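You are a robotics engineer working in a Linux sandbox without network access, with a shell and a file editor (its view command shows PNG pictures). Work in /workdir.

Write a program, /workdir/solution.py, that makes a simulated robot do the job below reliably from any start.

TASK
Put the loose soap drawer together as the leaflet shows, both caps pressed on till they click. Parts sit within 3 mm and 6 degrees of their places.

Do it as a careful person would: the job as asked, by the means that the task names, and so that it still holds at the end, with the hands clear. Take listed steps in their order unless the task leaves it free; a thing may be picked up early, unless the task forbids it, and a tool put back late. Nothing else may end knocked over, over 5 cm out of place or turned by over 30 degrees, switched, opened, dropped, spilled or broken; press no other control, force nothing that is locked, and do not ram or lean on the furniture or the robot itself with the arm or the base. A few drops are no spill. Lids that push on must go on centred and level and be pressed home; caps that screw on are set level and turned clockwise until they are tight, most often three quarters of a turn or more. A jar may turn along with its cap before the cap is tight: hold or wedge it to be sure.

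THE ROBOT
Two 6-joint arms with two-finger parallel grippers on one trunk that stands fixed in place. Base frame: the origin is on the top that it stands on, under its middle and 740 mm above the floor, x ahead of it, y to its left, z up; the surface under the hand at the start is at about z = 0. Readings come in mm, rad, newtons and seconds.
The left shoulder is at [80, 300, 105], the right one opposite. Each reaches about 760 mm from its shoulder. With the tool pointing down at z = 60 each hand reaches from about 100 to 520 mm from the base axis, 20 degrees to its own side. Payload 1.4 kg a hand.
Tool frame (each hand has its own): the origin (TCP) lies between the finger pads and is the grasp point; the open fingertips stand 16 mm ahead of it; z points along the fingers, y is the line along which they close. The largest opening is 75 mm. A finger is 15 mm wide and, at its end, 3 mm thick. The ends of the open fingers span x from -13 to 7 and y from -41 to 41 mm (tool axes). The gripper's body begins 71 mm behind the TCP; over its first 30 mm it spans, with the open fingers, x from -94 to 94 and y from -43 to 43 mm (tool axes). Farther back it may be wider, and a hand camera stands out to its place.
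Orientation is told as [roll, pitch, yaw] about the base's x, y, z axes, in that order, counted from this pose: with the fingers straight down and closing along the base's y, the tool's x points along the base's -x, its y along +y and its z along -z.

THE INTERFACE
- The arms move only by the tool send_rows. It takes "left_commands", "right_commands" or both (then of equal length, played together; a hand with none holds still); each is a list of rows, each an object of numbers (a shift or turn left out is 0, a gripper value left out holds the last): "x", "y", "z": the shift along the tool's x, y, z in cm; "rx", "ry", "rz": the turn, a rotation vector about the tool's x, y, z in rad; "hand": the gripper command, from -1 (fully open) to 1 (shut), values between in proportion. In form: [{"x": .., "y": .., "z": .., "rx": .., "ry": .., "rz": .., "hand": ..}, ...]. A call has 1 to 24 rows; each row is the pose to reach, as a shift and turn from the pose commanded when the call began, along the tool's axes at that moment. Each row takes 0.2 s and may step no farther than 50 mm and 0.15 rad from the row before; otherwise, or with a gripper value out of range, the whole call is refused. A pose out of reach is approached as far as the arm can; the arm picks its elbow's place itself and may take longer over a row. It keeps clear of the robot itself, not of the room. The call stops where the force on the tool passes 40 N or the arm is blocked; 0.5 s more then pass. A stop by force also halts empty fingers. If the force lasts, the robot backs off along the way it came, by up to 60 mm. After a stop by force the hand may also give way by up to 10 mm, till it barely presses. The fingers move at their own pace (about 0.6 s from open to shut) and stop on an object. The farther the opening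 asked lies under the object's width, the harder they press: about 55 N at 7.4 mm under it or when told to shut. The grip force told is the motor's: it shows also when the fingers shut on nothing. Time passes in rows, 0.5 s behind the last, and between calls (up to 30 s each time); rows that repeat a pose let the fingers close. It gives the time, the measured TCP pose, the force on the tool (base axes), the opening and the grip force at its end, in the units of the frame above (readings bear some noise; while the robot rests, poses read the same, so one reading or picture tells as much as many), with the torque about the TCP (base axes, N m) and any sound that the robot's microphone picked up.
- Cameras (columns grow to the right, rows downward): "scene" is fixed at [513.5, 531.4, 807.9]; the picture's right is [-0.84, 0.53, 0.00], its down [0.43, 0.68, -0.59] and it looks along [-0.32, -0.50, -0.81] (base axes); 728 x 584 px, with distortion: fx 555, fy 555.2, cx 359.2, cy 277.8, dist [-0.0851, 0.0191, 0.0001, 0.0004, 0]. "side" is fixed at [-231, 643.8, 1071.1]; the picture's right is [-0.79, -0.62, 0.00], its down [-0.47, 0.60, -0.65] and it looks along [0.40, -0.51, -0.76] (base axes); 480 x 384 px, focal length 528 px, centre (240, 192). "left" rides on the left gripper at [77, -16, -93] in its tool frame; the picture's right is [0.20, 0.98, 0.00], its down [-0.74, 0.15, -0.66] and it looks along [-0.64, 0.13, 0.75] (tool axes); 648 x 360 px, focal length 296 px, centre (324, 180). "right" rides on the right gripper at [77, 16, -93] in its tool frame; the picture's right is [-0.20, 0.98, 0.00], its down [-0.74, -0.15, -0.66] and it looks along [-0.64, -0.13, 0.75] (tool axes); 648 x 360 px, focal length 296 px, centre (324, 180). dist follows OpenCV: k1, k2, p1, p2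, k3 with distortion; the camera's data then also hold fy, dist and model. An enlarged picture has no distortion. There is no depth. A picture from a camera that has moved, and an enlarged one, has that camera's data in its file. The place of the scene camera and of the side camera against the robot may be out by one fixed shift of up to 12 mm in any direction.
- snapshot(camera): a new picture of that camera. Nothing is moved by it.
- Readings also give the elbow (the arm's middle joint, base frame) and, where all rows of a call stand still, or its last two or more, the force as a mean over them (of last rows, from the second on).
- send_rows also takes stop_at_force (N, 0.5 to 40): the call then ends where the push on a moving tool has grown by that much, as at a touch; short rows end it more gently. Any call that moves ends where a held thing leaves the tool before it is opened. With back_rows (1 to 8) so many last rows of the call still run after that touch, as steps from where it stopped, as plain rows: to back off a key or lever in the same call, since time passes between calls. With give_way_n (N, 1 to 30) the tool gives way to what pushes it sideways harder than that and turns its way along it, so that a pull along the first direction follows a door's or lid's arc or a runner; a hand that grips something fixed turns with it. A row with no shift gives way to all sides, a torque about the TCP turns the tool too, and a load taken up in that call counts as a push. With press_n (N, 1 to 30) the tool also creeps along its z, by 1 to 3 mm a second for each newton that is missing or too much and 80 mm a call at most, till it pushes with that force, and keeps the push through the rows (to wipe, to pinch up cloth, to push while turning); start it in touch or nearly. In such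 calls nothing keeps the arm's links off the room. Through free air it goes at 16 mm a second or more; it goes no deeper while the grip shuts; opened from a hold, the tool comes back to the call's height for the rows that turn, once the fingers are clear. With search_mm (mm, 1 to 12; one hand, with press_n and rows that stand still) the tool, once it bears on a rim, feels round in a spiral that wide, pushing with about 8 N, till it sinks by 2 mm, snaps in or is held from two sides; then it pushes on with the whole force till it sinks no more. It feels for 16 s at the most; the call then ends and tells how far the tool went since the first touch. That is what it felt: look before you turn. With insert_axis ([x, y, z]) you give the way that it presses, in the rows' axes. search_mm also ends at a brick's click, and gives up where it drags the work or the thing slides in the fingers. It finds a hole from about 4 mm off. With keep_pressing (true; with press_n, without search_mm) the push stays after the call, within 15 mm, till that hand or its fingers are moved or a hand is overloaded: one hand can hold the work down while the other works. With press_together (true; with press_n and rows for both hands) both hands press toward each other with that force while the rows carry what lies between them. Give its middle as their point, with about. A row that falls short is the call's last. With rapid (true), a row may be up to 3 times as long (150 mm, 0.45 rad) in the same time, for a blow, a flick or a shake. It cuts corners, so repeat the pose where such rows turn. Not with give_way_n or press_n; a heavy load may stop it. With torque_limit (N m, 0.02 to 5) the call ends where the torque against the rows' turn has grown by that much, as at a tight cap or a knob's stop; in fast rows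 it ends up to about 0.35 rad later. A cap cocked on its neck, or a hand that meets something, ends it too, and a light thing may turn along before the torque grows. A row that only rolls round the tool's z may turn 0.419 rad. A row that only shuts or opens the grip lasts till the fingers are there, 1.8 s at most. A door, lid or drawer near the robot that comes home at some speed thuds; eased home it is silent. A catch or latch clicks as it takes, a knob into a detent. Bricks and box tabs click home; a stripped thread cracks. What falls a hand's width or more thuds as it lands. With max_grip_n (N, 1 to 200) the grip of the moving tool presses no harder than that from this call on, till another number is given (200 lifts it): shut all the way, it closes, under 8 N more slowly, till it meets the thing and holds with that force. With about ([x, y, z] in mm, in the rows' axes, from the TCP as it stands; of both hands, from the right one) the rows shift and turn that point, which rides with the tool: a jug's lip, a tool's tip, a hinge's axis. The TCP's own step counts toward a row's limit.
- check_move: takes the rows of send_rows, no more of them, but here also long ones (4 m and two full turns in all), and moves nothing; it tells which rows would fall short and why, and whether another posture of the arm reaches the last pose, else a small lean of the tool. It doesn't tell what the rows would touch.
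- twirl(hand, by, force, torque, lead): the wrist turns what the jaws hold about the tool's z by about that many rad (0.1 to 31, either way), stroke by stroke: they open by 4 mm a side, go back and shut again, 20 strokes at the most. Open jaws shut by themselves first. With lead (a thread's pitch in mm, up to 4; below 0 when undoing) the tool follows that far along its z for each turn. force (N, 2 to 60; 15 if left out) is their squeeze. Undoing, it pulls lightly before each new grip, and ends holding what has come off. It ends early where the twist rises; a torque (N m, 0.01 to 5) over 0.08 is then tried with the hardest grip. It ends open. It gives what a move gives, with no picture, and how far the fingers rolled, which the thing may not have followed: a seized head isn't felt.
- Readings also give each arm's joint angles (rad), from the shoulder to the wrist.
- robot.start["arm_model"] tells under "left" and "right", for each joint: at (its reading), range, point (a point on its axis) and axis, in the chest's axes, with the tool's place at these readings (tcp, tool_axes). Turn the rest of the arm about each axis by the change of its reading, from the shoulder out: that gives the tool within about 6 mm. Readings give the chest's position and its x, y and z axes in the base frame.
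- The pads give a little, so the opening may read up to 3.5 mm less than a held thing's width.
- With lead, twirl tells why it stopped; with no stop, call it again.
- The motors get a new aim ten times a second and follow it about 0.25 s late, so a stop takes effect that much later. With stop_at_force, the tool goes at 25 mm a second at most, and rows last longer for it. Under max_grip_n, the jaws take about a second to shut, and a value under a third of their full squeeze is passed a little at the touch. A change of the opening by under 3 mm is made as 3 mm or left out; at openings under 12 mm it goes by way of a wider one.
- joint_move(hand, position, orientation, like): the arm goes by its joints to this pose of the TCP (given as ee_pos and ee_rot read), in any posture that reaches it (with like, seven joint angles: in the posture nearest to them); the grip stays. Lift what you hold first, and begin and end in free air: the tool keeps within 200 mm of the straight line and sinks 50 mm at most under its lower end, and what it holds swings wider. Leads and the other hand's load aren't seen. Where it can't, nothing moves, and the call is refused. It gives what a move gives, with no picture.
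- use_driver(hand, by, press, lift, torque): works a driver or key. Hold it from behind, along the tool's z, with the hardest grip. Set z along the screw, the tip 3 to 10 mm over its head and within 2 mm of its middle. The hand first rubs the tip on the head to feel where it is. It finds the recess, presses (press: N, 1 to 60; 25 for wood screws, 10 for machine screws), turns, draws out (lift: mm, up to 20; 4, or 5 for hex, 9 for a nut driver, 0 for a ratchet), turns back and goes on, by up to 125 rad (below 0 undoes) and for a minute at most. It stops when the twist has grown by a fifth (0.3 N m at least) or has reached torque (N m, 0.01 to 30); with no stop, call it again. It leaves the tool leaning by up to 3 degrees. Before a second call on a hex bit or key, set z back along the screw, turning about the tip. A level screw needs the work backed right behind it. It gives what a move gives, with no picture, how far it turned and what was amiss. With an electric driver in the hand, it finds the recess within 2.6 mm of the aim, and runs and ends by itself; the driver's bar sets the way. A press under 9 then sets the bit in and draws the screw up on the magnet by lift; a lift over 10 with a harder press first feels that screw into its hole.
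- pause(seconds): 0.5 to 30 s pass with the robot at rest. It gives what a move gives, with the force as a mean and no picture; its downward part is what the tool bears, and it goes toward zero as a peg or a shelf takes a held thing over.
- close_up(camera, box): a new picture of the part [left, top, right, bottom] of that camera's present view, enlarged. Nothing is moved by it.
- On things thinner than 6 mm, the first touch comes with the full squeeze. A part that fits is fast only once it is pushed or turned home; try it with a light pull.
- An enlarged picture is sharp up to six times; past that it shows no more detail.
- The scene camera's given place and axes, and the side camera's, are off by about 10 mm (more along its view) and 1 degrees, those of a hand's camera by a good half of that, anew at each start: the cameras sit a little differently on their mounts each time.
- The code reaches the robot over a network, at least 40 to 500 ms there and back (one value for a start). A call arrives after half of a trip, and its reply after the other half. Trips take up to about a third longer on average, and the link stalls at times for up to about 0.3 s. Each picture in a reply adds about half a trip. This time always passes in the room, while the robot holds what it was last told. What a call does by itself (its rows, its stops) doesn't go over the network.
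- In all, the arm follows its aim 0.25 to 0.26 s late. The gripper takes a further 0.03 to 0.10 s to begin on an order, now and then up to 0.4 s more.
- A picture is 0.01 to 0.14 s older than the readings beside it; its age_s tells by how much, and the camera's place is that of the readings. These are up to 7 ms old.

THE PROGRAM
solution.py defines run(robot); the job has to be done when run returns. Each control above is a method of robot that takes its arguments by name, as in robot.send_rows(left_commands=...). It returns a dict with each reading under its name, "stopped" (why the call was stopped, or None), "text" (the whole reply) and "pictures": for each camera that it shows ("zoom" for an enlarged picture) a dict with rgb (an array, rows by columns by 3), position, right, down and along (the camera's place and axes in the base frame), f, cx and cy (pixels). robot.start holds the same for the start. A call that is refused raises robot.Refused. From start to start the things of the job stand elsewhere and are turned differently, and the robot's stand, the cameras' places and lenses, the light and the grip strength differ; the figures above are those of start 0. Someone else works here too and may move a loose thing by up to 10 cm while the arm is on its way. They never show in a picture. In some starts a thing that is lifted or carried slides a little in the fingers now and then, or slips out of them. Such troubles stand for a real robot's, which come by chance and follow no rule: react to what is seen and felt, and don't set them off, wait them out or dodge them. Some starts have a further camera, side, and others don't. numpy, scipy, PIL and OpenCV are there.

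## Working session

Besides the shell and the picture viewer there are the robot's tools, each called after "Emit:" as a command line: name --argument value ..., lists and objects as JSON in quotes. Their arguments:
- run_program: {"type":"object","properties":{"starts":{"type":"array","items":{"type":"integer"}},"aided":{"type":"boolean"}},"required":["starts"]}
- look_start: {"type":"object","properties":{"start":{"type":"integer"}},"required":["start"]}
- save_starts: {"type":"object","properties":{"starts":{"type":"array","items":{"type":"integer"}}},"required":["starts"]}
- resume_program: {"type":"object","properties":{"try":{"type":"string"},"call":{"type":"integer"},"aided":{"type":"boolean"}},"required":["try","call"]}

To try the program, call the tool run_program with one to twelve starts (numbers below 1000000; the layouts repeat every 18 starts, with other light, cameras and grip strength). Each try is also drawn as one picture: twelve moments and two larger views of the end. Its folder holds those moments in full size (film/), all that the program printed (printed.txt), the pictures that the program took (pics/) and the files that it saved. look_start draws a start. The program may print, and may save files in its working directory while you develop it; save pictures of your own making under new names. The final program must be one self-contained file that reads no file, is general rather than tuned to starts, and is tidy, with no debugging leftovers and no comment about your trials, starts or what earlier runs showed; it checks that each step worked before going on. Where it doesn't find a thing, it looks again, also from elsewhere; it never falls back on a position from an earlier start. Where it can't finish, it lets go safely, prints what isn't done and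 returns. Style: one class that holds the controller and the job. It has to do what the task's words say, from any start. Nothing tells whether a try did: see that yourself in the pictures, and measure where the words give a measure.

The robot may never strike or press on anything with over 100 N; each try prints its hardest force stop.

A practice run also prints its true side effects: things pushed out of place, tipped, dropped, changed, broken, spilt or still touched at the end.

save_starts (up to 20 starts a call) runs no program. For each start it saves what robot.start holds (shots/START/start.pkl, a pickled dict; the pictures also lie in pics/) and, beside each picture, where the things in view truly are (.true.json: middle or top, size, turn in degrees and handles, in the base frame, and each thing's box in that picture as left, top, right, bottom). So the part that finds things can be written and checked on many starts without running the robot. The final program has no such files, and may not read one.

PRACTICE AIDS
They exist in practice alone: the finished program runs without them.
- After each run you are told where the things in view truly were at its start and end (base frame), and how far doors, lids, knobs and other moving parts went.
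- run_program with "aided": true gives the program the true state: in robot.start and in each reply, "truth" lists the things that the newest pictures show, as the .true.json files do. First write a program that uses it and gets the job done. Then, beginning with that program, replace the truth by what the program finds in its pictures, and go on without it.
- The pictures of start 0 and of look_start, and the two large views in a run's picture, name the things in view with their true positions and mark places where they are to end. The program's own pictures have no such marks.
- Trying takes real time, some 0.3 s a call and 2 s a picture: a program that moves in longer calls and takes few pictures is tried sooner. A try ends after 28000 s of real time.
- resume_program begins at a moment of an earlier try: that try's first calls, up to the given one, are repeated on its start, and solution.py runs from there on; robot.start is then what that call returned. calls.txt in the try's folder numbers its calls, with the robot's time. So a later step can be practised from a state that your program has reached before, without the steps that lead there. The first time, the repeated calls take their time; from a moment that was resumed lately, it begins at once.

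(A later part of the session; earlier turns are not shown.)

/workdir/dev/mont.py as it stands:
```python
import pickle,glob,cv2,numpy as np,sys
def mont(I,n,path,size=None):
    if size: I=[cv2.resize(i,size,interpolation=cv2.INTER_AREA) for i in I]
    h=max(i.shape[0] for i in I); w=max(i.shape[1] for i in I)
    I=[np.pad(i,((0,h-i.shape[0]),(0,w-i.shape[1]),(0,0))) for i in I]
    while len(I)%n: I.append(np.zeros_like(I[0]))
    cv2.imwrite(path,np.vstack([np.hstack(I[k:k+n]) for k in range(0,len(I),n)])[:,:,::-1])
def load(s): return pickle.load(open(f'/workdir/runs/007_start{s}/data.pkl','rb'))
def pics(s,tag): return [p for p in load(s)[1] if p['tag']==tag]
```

View /workdir/v/a.png

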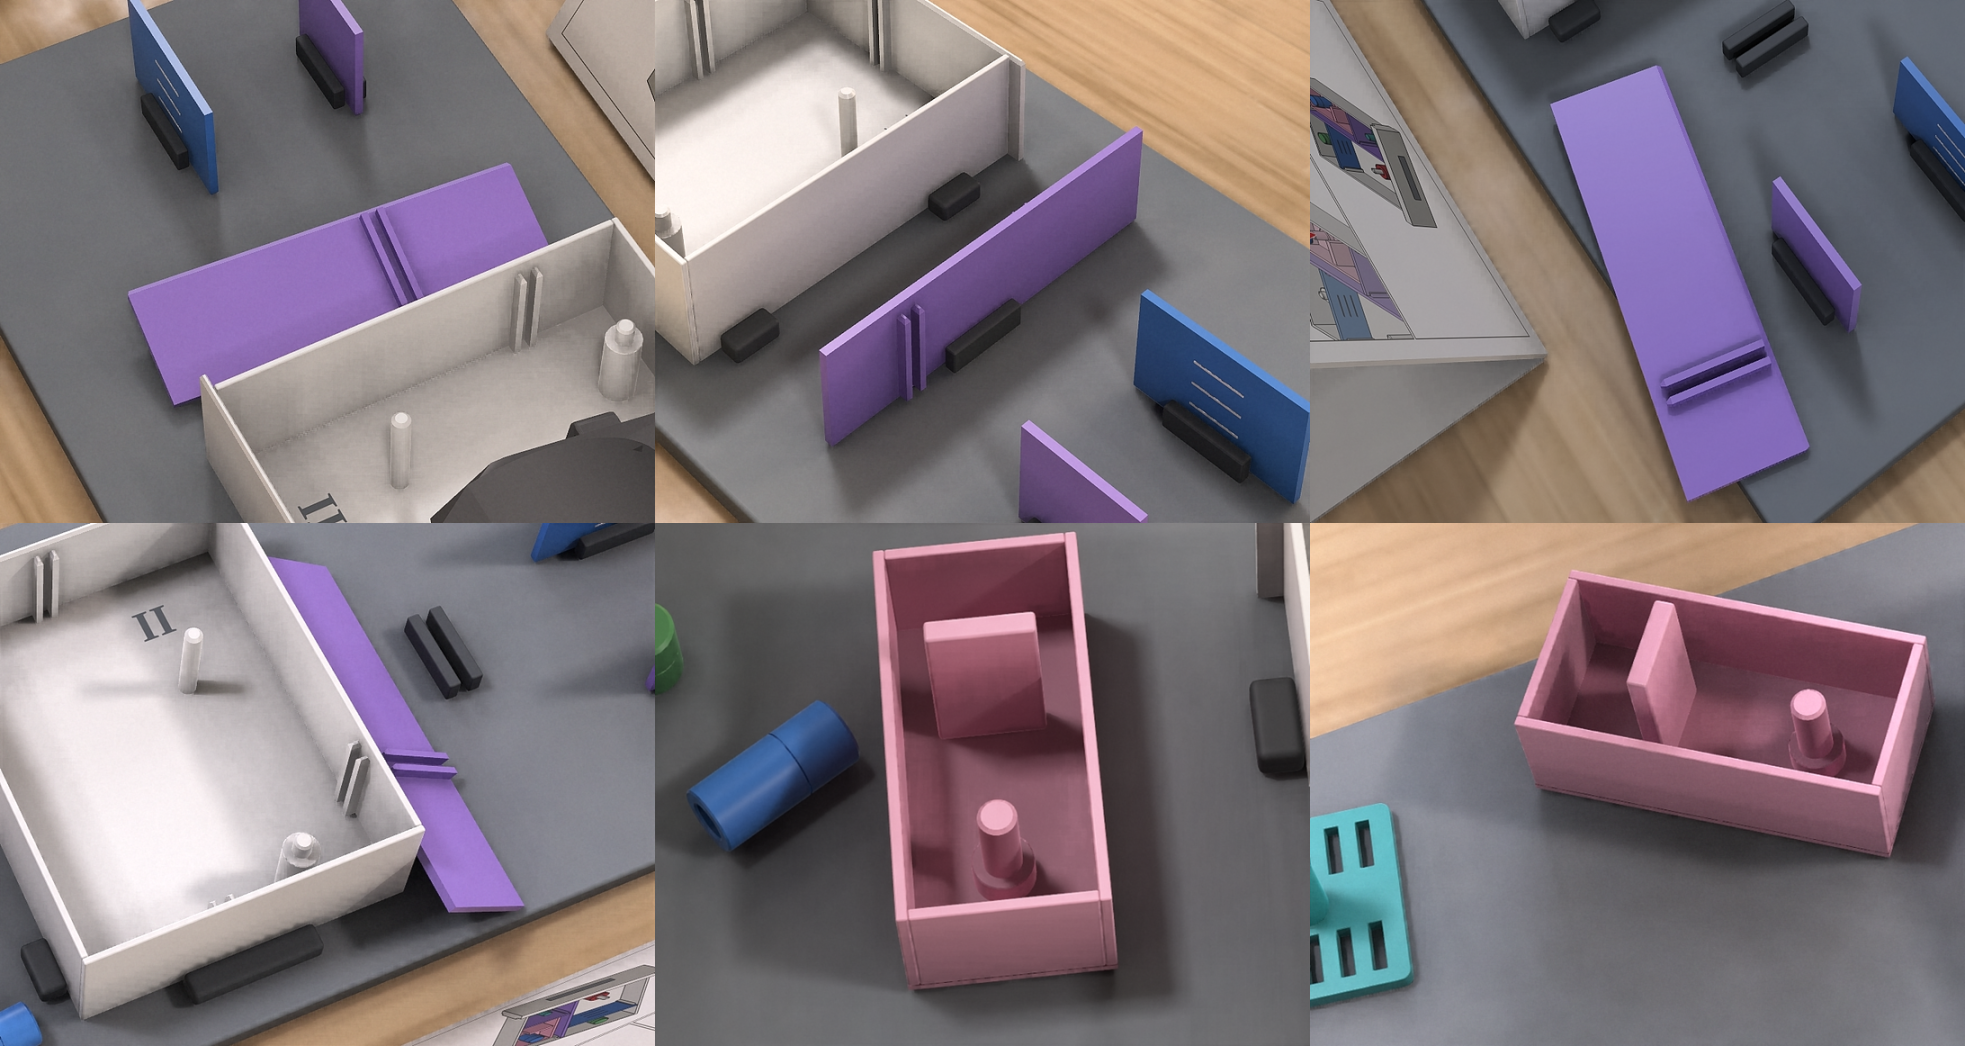

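View /workdir/v/b.png

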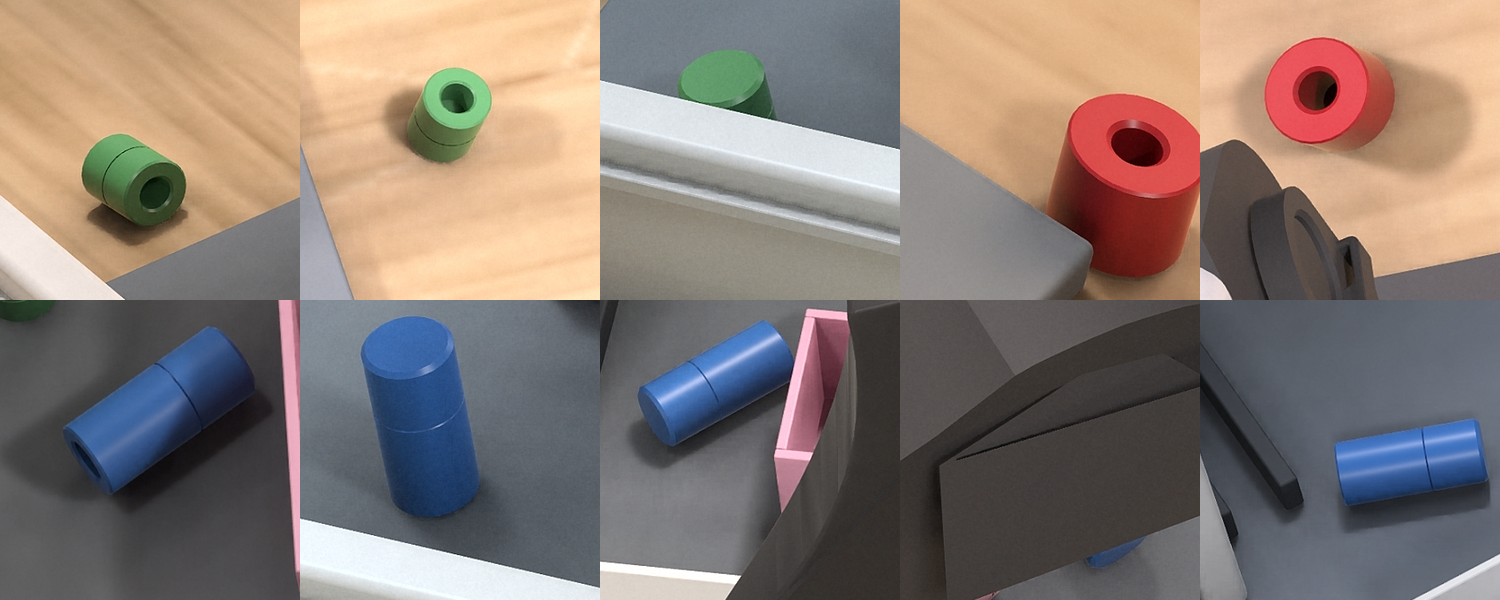

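```bash
mkdir -p /workdir/src; cd /workdir/src; cat > a_geom.py <<'E'
from types import SimpleNamespace as Record

import cv2
import numpy as np
from scipy.spatial import ConvexHull

EX, EY, EZ = np.eye(3)
DOWN = np.diag([-1.0, 1.0, -1.0])


# ---------------------------------------------------------------- poses

def unit(v):
    return v / np.maximum(np.linalg.norm(v, axis=-1, keepdims=True), 1e-9)


def turn(vector):
    """Rotation matrices of rotation vectors."""
    v = np.asarray(vector, float)
    angle = np.linalg.norm(v, axis=-1)[..., None, None]
    k = unit(v)
    cross = np.zeros(v.shape + (3,))
    cross[..., [2, 0, 1], [1, 2, 0]] = k
    cross[..., [1, 2, 0], [2, 0, 1]] = -k
    return np.eye(3) + np.sin(angle) * cross + (1 - np.cos(angle)) * cross @ cross


def turn_vector(rotation):
    return cv2.Rodrigues(np.ascontiguousarray(rotation[:3, :3]))[0].ravel()


def pose(place=(0, 0, 0), rotation=np.eye(3)):
    place = np.asarray(place, float)
    out = np.zeros(np.broadcast_shapes(place.shape[:-1], rotation.shape[:-2]) + (4, 4))
    out[..., :3, :3], out[..., :3, 3], out[..., 3, 3] = rotation, place, 1
    return out


def inverse(frame):
    back = np.swapaxes(frame[..., :3, :3], -1, -2)
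    return pose(-(back @ frame[..., :3, 3:])[..., 0], back)


def apply(frame, points):
    return points @ np.swapaxes(frame[..., :3, :3], -1, -2) + frame[..., None, :3, 3]


def shifted(frame, shift):
    return pose(frame[..., :3, 3] + shift, frame[..., :3, :3])


def nudged(frame, step):
    """The frame shifted by step[:3] and turned about its own origin by step[3:], in outer axes."""
    return pose(frame[..., :3, 3] + step[..., :3], turn(step[..., 3:]) @ frame[..., :3, :3])


def step_to(frame, goal):
    return np.r_[goal[:3, 3] - frame[:3, 3], turn_vector(goal[:3, :3] @ frame[:3, :3].T)]


def spread(mm, degrees):
    """Covariance of a step."""
    return np.diag(np.r_[np.ones(3) * mm, np.radians(np.ones(3) * degrees)] ** 2)


# ---------------------------------------------------------------- shapes

def box(x0, x1, y0, y1, z0, z1, bevel=0.3):
    return Record(kind="box", low=np.array([min(x0, x1), min(y0, y1), z0], float),
                  high=np.array([max(x0, x1), max(y0, y1), z1], float), bevel=bevel)


def rod(x, y, radius, z0, z1, bevel=1.0):
    return Record(kind="rod", low=np.array([x - radius, y - radius, z0], float),
                  high=np.array([x + radius, y + radius, z1], float), bevel=bevel)


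def hull(corners):
    corners = np.array(corners, float)
    return Record(kind="hull", low=corners.min(0), high=corners.max(0), corners=corners,
                  planes=np.unique(ConvexHull(corners).equations.round(6), axis=0))


def line_edge(a, b, side1, side2, bevel=0.0):
    """Rows of edge samples: point, tangent, the two faces' normals, bevel radius."""
    a, b = np.array(a, float), np.array(b, float)
    length = np.linalg.norm(b - a)
    count = max(int(length / 1.5), 1)
    rim = min(bevel + 0.5, length / 2)
    at = rim + (length - 2 * rim) * (np.arange(count)[:, None] + 0.5) / count
    return np.c_[a + unit(b - a) * at, np.tile(np.r_[unit(b - a), side1, side2, bevel], (count, 1))]


def ring_edge(x, y, z, radius, up=0, bevel=0.0, flat=False):
    """A circle about z: a rim that faces up or down, a mark on an end face, or a groove."""
    angle = np.linspace(0, 2 * np.pi, int(radius * 4.2), endpoint=False)
    out = np.c_[np.cos(angle), np.sin(angle), 0 * angle]
    end = np.tile(EZ * up, (len(out), 1))
    return np.c_[out * radius + [x, y, z], np.cross(EZ, out), end if up else out,
                 end if flat else out, np.full(len(out), bevel)]


def solid_edges(solid):
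    low, high = solid.low, solid.high
    if solid.kind == "rod":
        (x, y, _), radius = (low + high) / 2, (high[0] - low[0]) / 2
        flank = line_edge((x, y, low[2] + 1), (x, y, high[2] - 1), 0 * EZ, 0 * EZ)
        flanks = [np.c_[flank[:, :-1], np.full(len(flank), side * radius)] for side in (1, -1)]
        return flanks + [ring_edge(x, y, low[2], radius, -1, solid.bevel),
                         ring_edge(x, y, high[2], radius, 1, solid.bevel)]
    edges = []
    if solid.kind == "box":
        for along in range(3):
            i, j = (along + 1) % 3, (along + 2) % 3
            for si, sj in ((1, 1), (1, -1), (-1, 1), (-1, -1)):
                a = low.copy()
                a[i], a[j] = (high if si > 0 else low)[i], (high if sj > 0 else low)[j]
                b = a + np.eye(3)[along] * (high - low)
                edges.append(line_edge(a, b, np.eye(3)[i] * si, np.eye(3)[j] * sj, solid.bevel))
        return edges
    on = np.abs(solid.corners @ solid.planes[:, :3].T + solid.planes[:, 3]) < 1e-3
    for i, j in zip(*np.triu_indices(len(solid.planes), 1)):
        ends = solid.corners[on[:, i] & on[:, j]]
        if len(ends) == 2:
            edges.append(line_edge(*ends, solid.planes[i, :3], solid.planes[j, :3]))
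    return edges


def gaps(solids, points):
    """Signed distance from points to the nearest of the solids."""
    least = np.full(points.shape[:-1], np.inf)
    for solid in solids:
        if solid.kind == "hull":
            gap = (points @ solid.planes[:, :3].T + solid.planes[:, 3]).max(-1)
        else:
            half = (solid.high - solid.low) / 2
            x, y, z = np.moveaxis(np.abs(points - solid.low - half), -1, 0)
            if solid.kind == "rod":
                x, y, z = np.hypot(x, y) - half[0], -half[1], z - half[2]
            else:
                x, y, z = x - half[0], y - half[1], z - half[2]
            gap = np.sqrt(np.maximum(x, 0) ** 2 + np.maximum(y, 0) ** 2 + np.maximum(z, 0) ** 2)
            gap += np.minimum(np.maximum(np.maximum(x, y), z), 0)
        least = np.minimum(least, gap)
    return least


def ray_depths(solids, origin, rays, shrink=0.0):
    """How far along each ray, in its own lengths, the first of the solids is met."""
    nearest = np.full(len(rays), np.inf)
    rays = np.where(np.abs(rays) < 1e-9, 1e-9, rays)
    steep = (1 / rays).T
    for solid in solids:
        if solid.kind == "hull":
            rate = solid.planes[:, :3] @ rays.T
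            rate[np.abs(rate) < 1e-9] = 1e-9
            at = -(solid.planes[:, :3] @ origin + solid.planes[:, 3] + shrink)[:, None] / rate
            enter, leave = np.where(rate < 0, at, 0).max(0), np.where(rate > 0, at, np.inf).min(0)
        else:
            inset = shrink + 0.3 * solid.bevel * (shrink > 0)
            a = (solid.low + inset - origin)[:, None] * steep
            b = (solid.high - inset - origin)[:, None] * steep
            enter, leave = np.minimum(a, b).max(0), np.maximum(a, b).min(0)
            if solid.kind == "rod":
                off = origin[:2] - (solid.low + solid.high)[:2] / 2
                square = rays[:, 0] ** 2 + rays[:, 1] ** 2
                middle = -(rays[:, :2] @ off) / square
                radius = (solid.high[0] - solid.low[0]) / 2 - inset
                chord = middle ** 2 - (off @ off - radius ** 2) / square
                chord = np.sign(chord) * np.sqrt(np.abs(chord))
                enter, leave = np.maximum(enter, middle - chord), np.minimum(leave, middle + chord)
        nearest = np.where((enter < leave) & (enter > 0) & (enter < nearest), enter, nearest)
    return nearest


def shape(colour, solids, marks=(), plain=()):
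    """A rigid thing: its solids and the edges that show on it. Plain solids show no edges."""
    rows = np.vstack([edge for solid in solids for edge in solid_edges(solid)])
    solids = list(solids) + list(plain)
    point, tangent, side1, side2 = np.split(rows[:, :12], 4, axis=1)
    flank = ~side1.any(1)
    filled = [gaps(solids, point + 0.2 * (a * side1 + b * side2)) < 0 for a, b in ((1, -1), (-1, 1), (1, 1))]
    count = np.sum(filled, axis=0)
    hollow = (count == 2) & ~(filled[0] & filled[1]) & ~flank
    rows[hollow & filled[0], 6:9] *= -1
    rows[hollow & filled[1], 9:12] *= -1
    rows[hollow, 12] = 0
    kept = (count == 0) | hollow | flank
    order = np.flatnonzero(kept)
    rows = np.vstack([rows[kept], *marks])
    hollow = np.r_[hollow[kept], np.zeros(len(rows) - len(order), bool)]
    low, high = np.min([s.low for s in solids], 0), np.max([s.high for s in solids], 0)
    return Record(colour=colour, solids=solids, edges=rows, hollow=hollow, low=low, high=high,
                  mark=np.arange(len(rows)) >= len(order), middle=(low + high) / 2,
                  radius=np.linalg.norm(high - low) / 2, lot=np.arange(len(rows)) * 0.618034 % 1)
E
cat > c_vision.py <<'E'
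# ---------------------------------------------------------------- pictures

HUES = {"purple": (0.58, 0.39, 0.80), "blue": (0.20, 0.42, 0.75), "pink": (0.80, 0.47, 0.58),
        "teal": (0.18, 0.58, 0.58), "red": (0.78, 0.16, 0.16), "green": (0.30, 0.58, 0.27),
        "wood": (0.78, 0.60, 0.42)}
CHROMA = np.array([[1.0, -0.5, -0.5], [0.0, 0.866, -0.866]], np.float32)


def likeness(rgb, colour):
    """From 0 to 1: how well pixels match a colour."""
    red, green, blue = rgb[..., 0], rgb[..., 1], rgb[..., 2]
    bright = np.maximum(np.maximum(red, green), blue)
    if colour == "black":
        return np.clip(1.4 - bright / 100, 0, 1)
    u, v = (red - (green + blue) / 2) / (bright + 12), 0.866 * (green - blue) / (bright + 12)
    if colour == "grey":
        return 1 - likeness(rgb, "wood")
    if colour == "white":
        return np.clip(bright / 200, 0, 1.2) * np.clip(1.5 - 3.5 * np.hypot(u, v), 0, 1)
    hue = CHROMA @ HUES[colour] / max(HUES[colour])
    strength = float(np.linalg.norm(hue))
    cos, sin = (hue / strength).tolist()
    match = (u * cos + v * sin - 1.6 * np.abs(v * cos - u * sin)) / strength
    return np.clip(2.2 * match - (0.75 if colour == "blue" else 0.4), 0, 1)


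def body(name, form, frame, doubt=None):
    """A shape or camera at a pose. With a doubt (a covariance), a fit may move it."""
    return Record(name=name, form=form, pose=frame, doubt=doubt)


def camera_pose(picture):
    axes = np.c_[picture["right"], picture["down"], picture["along"]]
    u, _, v = np.linalg.svd(axes)
    return pose(picture["position"], u @ v)


def view(picture, camera):
    rgb = cv2.GaussianBlur(np.asarray(picture["rgb"], np.float32), (0, 0), 0.7)
    return Record(rgb=rgb, camera=camera, f=picture["f"], size=np.array(rgb.shape[1::-1]),
                  centre=np.array([picture["cx"], picture["cy"]]) - 0.5)


def project(seen, points):
    local = (points - seen.camera.pose[:3, 3]) @ seen.camera.pose[:3, :3]
    depth = np.maximum(local[..., 2], 1.0)
    return local[..., :2] / depth[..., None] * seen.f + seen.centre, depth


def pixel_rays(seen, pixels):
    return np.c_[(pixels - seen.centre) / seen.f, np.ones(len(pixels))] @ seen.camera.pose[:3, :3].T


def in_frame(seen, pixels, rim=3):
    return ((pixels >= rim) & (pixels <= seen.size - 1 - rim)).all(-1)


def cast(bodies, origin, rays, shrink=0.0):
    """Depth and index of the first body on each ray."""
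    depth, which = np.full(len(rays), np.inf), np.full(len(rays), -1)
    ways = unit(rays)
    for index, thing in enumerate(bodies):
        middle = thing.pose[:3, :3] @ thing.form.middle + thing.pose[:3, 3] - origin
        ahead, reach = ways @ middle, middle @ middle - thing.form.radius ** 2
        near = np.flatnonzero((ahead * np.abs(ahead) > reach) | (reach < 0))
        if len(near):
            axes = thing.pose[:3, :3]
            hit = ray_depths(thing.form.solids, (origin - thing.pose[:3, 3]) @ axes, rays[near] @ axes, shrink)
            closer = hit < depth[near]
            depth[near[closer]], which[near[closer]] = hit[closer], index
    return depth, which


def outline(seen, thing, scene, pitch=9.0, most=450):
    """Samples of the thing's edges that the view shows, with their places and normals in the picture."""
    form, axes, eye = thing.form, thing.pose[:3, :3], seen.camera.pose[:3, 3]
    pixel, depth = project(seen, apply(thing.pose, form.edges[:, :3]))
    index = np.flatnonzero((depth > 25) & in_frame(seen, pixel, -60))
    share = 1.5 * seen.f / depth[index] / pitch
    share *= np.clip(60 / (form.radius * seen.f / depth[index]), 1, 3)
    share *= min(1.0, 2 * most / max(np.minimum(share, 1).sum(), 1))
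    index = index[form.lot[index] < share]
    point, tangent, side1, side2 = np.split(form.edges[index, :12], 4, axis=1)
    bevel = form.edges[index, 12:]
    sight = unit((eye - thing.pose[:3, 3]) @ axes - point)
    facing1, facing2 = (side1 * sight).sum(1), (side2 * sight).sum(1)
    flank, both = ~side1.any(1), side1 + side2
    out = unit(np.cross(tangent, sight))
    out *= np.where((out * both).sum(1, keepdims=True) < 0, -1, 1)
    rim = flank | ((facing1 * facing2 < 0) & ~form.hollow[index])
    point = point + bevel * (np.where(rim[:, None], out, unit(both)) - both)
    out[flank] *= np.sign(bevel[flank])
    world = apply(thing.pose, point)
    pixel, depth = project(seen, world)
    along = project(seen, world + 0.1 * tangent @ axes.T)[0] - pixel
    normal = unit(along)[:, ::-1] * [1, -1]
    normal *= np.sign(((project(seen, world + 0.1 * out @ axes.T)[0] - pixel) * normal).sum(1, keepdims=True) + 1e-12)
    keep = (rim | (np.minimum(facing1, facing2) > np.where(form.mark[index], 0.2, 0.06))) & in_frame(seen, pixel)
    keep &= np.linalg.norm(along, axis=1) > 0.02 * seen.f / depth
    keep = np.flatnonzero(keep)
    keep = keep[cast(scene, eye, pixel_rays(seen, pixel[keep]), 0.12)[0] > depth[keep] - 1.0]
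    beyond = cast(scene, eye, pixel_rays(seen, pixel[keep] + 3 * normal[keep]))[1]
    alike = np.array([other.form.colour == form.colour for other in scene] + [False])
    return Record(seen=seen, thing=thing, index=index[keep], point=point[keep], pixel=pixel[keep],
                  normal=normal[keep], depth=depth[keep], rim=rim[keep], free=rim[keep] & ~alike[beyond],
                  soft=np.where(rim[keep], 0.0, 0.4 * np.abs(bevel[keep, 0])))


def profiles(line, reach):
    """Edge strength across each sample, from -reach to reach pixels."""
    steps = np.arange(-reach - 3, reach + 4, dtype=np.float32)
    across = (line.pixel[:, None] + steps[:, None] * line.normal[:, None]).astype(np.float32)
    tangent = (line.normal[:, None, ::-1] * [1, -1]).astype(np.float32)
    rgb = sum(cv2.remap(line.seen.rgb, across + k * tangent, None, cv2.INTER_LINEAR, borderMode=cv2.BORDER_REPLICATE)
              for k in (-2.0, 0.0, 2.0)) / 3
    change = np.linalg.norm(rgb[:, 4:-2] - rgb[:, 2:-4], axis=2)
    strength = change ** 2 / (change ** 2 + 9.0 ** 2)
    like = likeness(rgb, line.thing.form.colour)
    inside, outside = like[:, :-6], like[:, 6:]
    if line.thing.form.colour in HUES:
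        gate = np.where(line.free[:, None], np.clip(2 * (inside - outside), 0.03, 1),
                        np.clip(np.minimum(inside, outside), 0.03, 0.6))
    else:
        gate = np.where(line.free[:, None], np.clip(0.45 + 3.5 * (inside - outside), 0.15, 1), 0.6)
    return change, strength * gate


def find_peaks(line, reach, count=4):
    """Adds the likeliest edge crossings of each sample to the outline."""
    change, score = profiles(line, reach)
    before, here, after = change[:, :-2], change[:, 1:-1], change[:, 2:]
    score = score[:, 1:-1] * ((here > before) & (here >= after))
    steps = np.arange(1 - reach, reach)
    best = np.argsort(-score * np.exp(-0.7 * (steps / reach) ** 2), axis=1)[:, :count]
    exact = steps + np.clip((before - after) / np.minimum(2 * (before + after - 2 * here), -1e-6), -0.5, 0.5)
    line.offsets = np.take_along_axis(exact, best, 1)
    line.weights = np.take_along_axis(score, best, 1)


def sensitivity(line):
    """The samples' offsets along their normals, and how these change with a step of thing and camera."""
    seen = line.seen
    world = apply(line.thing.pose, line.point)
    pixel, depth = project(seen, world)
    lean = ((pixel - seen.centre) * line.normal).sum(1)
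    rate = np.c_[line.normal * seen.f, -lean] / depth[:, None] @ seen.camera.pose[:3, :3].T
    rates = [(mover, sign * np.c_[rate, np.cross(world - mover.pose[:3, 3], rate)])
             for mover, sign in ((line.thing, 1), (seen.camera, -1)) if mover.doubt is not None]
    return ((pixel - line.pixel) * line.normal).sum(1), rates


def match(line, offset, blur):
    """Each sample's distance to its edge in the picture, and how sure that match is."""
    miss = line.offsets - offset[:, None]
    weight = line.weights * np.exp(-0.5 * (miss / blur[:, None]) ** 2)
    total = weight.sum(1)
    return (weight * miss).sum(1) / (total + 1e-9), total / (total + 0.2)


def noise(line):
    return np.hypot(0.6, (0.12 + line.soft) * line.seen.f / line.depth)


def fit(views, things, scene, rounds=3):
    """Moves the doubtful things and cameras until the things' edges lie on those in the views.

    Each mover gets its remaining covariance as .left, each thing and camera its share of matched
    samples as .score and their number as .count."""
    movers = list({id(m): m for m in [v.camera for v in views] + things if m.doubt is not None}.values())
    slots = {id(m): slice(6 * i, 6 * i + 6) for i, m in enumerate(movers)}
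    priors = [(m.pose.copy(), np.linalg.inv(m.doubt)) for m in movers]
    for mover in movers:
        mover.left = mover.doubt
    lines = []
    for lap in range(rounds if movers else 0):
        lines = [outline(seen, thing, scene) for seen in views for thing in things
                 if thing.doubt is not None or seen.camera.doubt is not None]
        lines = [line for line in lines if len(line.index) > 2]
        for line in lines:
            line.floor = noise(line)
            line.blur = np.sqrt(sum(((rate @ (4 * m.left * (lap > 0) + m.doubt * 0.08 ** lap)) * rate).sum(1)
                                    for m, rate in sensitivity(line)[1]))
            find_peaks(line, int(np.clip(2.2 * np.percentile(line.blur, 80) + 3, 4, 60)))
        for sweep in range(7):
            normal, pull = np.zeros((6 * len(movers),) * 2), np.zeros(6 * len(movers))
            for mover, (start, firm) in zip(movers, priors):
                normal[slots[id(mover)], slots[id(mover)]] = firm
                pull[slots[id(mover)]] = firm @ step_to(mover.pose, start)
            for line in lines:
                offset, rates = sensitivity(line)
                blur = np.hypot(1.5 * line.floor, line.blur * 0.72 ** sweep)
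                miss, sure = match(line, offset, blur)
                weight = 0.25 * sure / (line.floor ** 2 + 0.1 * blur ** 2)
                for mover, rate in rates:
                    pull[slots[id(mover)]] += rate.T @ (weight * miss)
                    for other, other_rate in rates:
                        normal[slots[id(mover)], slots[id(other)]] += rate.T @ (weight[:, None] * other_rate)
            covariance = np.linalg.inv(normal)
            step = covariance @ pull
            for mover in movers:
                mover.pose = nudged(mover.pose, step[slots[id(mover)]])
                mover.left = covariance[slots[id(mover)], slots[id(mover)]]
    for item in things + [seen.camera for seen in views]:
        found = [agreement(line) for line in lines if line.thing is item or line.seen.camera is item]
        item.count = sum(len(f) for f in found)
        item.score = sum(f.sum() for f in found) / max(item.count, 1)
    return lines


def agreement(line):
    return match(line, sensitivity(line)[0], 1.5 * noise(line))[1] * 1.25
E
cd ../dev; cat > core.py <<'E'
import sys,pickle,time
for _f in ('a_geom','b_shapes','c_vision'):
    try: exec(compile(open(f'/workdir/src/{_f}.py').read(),_f,'exec'))
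    except FileNotFoundError: pass
np.set_printoptions(precision=2,suppress=True,linewidth=160)
def draw(seen,things,scene,scale=1,pitch=5):
    im=cv2.resize(np.clip(seen.rgb,0,255).astype(np.uint8),None,fx=scale,fy=scale,interpolation=cv2.INTER_LINEAR)
    for t in things:
        l=outline(seen,t,scene,pitch=pitch,most=2000)
        for p,fr in zip(l.pixel,l.free):
            q=np.round((p+0.5)*scale-0.5).astype(int); im[q[1],q[0]]=(255,255,0) if fr else (255,0,0); im[q[1],min(q[0]+1,im.shape[1]-1)]=(255,255,0) if fr else (255,0,0)
    return im
def hit_plane(seen,px,frame,axis,val):
    o=apply(inverse(frame),seen.camera.pose[None,:3,3])[0]; r=pixel_rays(seen,np.array(px,float).reshape(-1,2))@frame[:3,:3]
    return o+r*((val-o[axis])/r[:,axis])[:,None]
E
cat > m0.py <<'E'
from core import *
from mont import *
T,ps=load(13); 
import json
# rough measures from start 13 / 4 with corner-based PnP
def pnp(p,obj,img):
    K=np.array([[p['f'],0,p['cx']-.5],[0,p['f'],p['cy']-.5],[0,0,1]])
    ok,r,t=cv2.solvePnP(np.array(obj,float),np.array(img,float),K,None,flags=cv2.SOLVEPNP_SQPNP)
    return inverse(pose(t.ravel(),turn(r.ravel())))
P=pics(4,'soap drawer'); t=load(4)[0]['soap drawer']
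D=pose([*t['centre'][:2],12],turn(EZ*np.radians(t['yaw']+90)))
cam=body('c',None,camera_pose(P[0]),spread(10,1))
V=[view(p,cam) for p in P[:5]]
d=body('d',shape('white',[box(-95,-92.5,-82,82,0,60),box(92.5,95,-75,75,0,60),box(-92.5,92.5,72.5,75,0,60),box(-92.5,92.5,-75,-72.5,0,60),box(-92.5,92.5,-72.5,72.5,0,2.5)]),D)
t0=time.time()
fit(V[:1],[d],[d],4); cam.doubt=spread(3,.1); fit(V,[d],[d],3); print(time.time()-t0,d.score,step_to(camera_pose(P[0]),cam.pose))
mont([draw(v,[d],[d]) for v in V[1:5]],2,'../v/a.png')
print('rib bottoms',hit_plane(V[1],[[121,190],[134,193],[151,197],[164,199]],D,2,2.5))
print('rib top',hit_plane(V[1],[[134,27],[165,32]],D,0,-92.5))
print('post foot',hit_plane(V[1],[[245,405],[279,406]],D,2,2.5))
print('side rib',hit_plane(V[3],[[160,427],[183,431],[197,410]],D,2,2.5))
print('clips',hit_plane(V[1],[[480,334],[531,339],[510,405],[460,400]],D,2,10),hit_plane(V[1],[[460,428],[508,437]],D,2,0))
print('clips',hit_plane(V[2],[[466,392],[514,398],[493,470],[441,464]],D,2,10),hit_plane(V[2],[[210,534]],D,2,0),hit_plane(V[4],[[308,563]],D,2,0))
E
python3 m0.py
```

```text
0.14363408088684082 0.8308466544552686 [ 2.74 -0.65 -2.34  0.01  0.   -0.  ]
rib bottoms [[-88.38 -17.42   2.5 ]
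 [-88.28 -14.15   2.5 ]
 [-88.13  -9.86   2.5 ]
 [-88.36  -6.69   2.5 ]]
rib top [[-92.5  -16.19  51.72]
 [-92.5   -8.7   52.08]]
post foot [[-29.15  28.58   2.5 ]
 [-31.06  36.05   2.5 ]]
side rib [[-17.64 -72.76   2.5 ]
 [-17.96 -67.41   2.5 ]
 [-25.02 -66.52   2.5 ]]
clips [[-59.02  76.11  10.  ]
 [-60.82  87.61  10.  ]
 [-39.38  87.03  10.  ]
 [-37.65  75.96  10.  ]] [[-38.55  76.5    0.  ]
 [-38.98  87.46   0.  ]]
clips [[60.13 76.61 10.  ]
 [58.67 87.4  10.  ]
 [79.33 87.19 10.  ]
 [81.04 75.76 10.  ]] [[106.47  29.87   0.  ]] [[107.16 -29.56   0.  ]]
```

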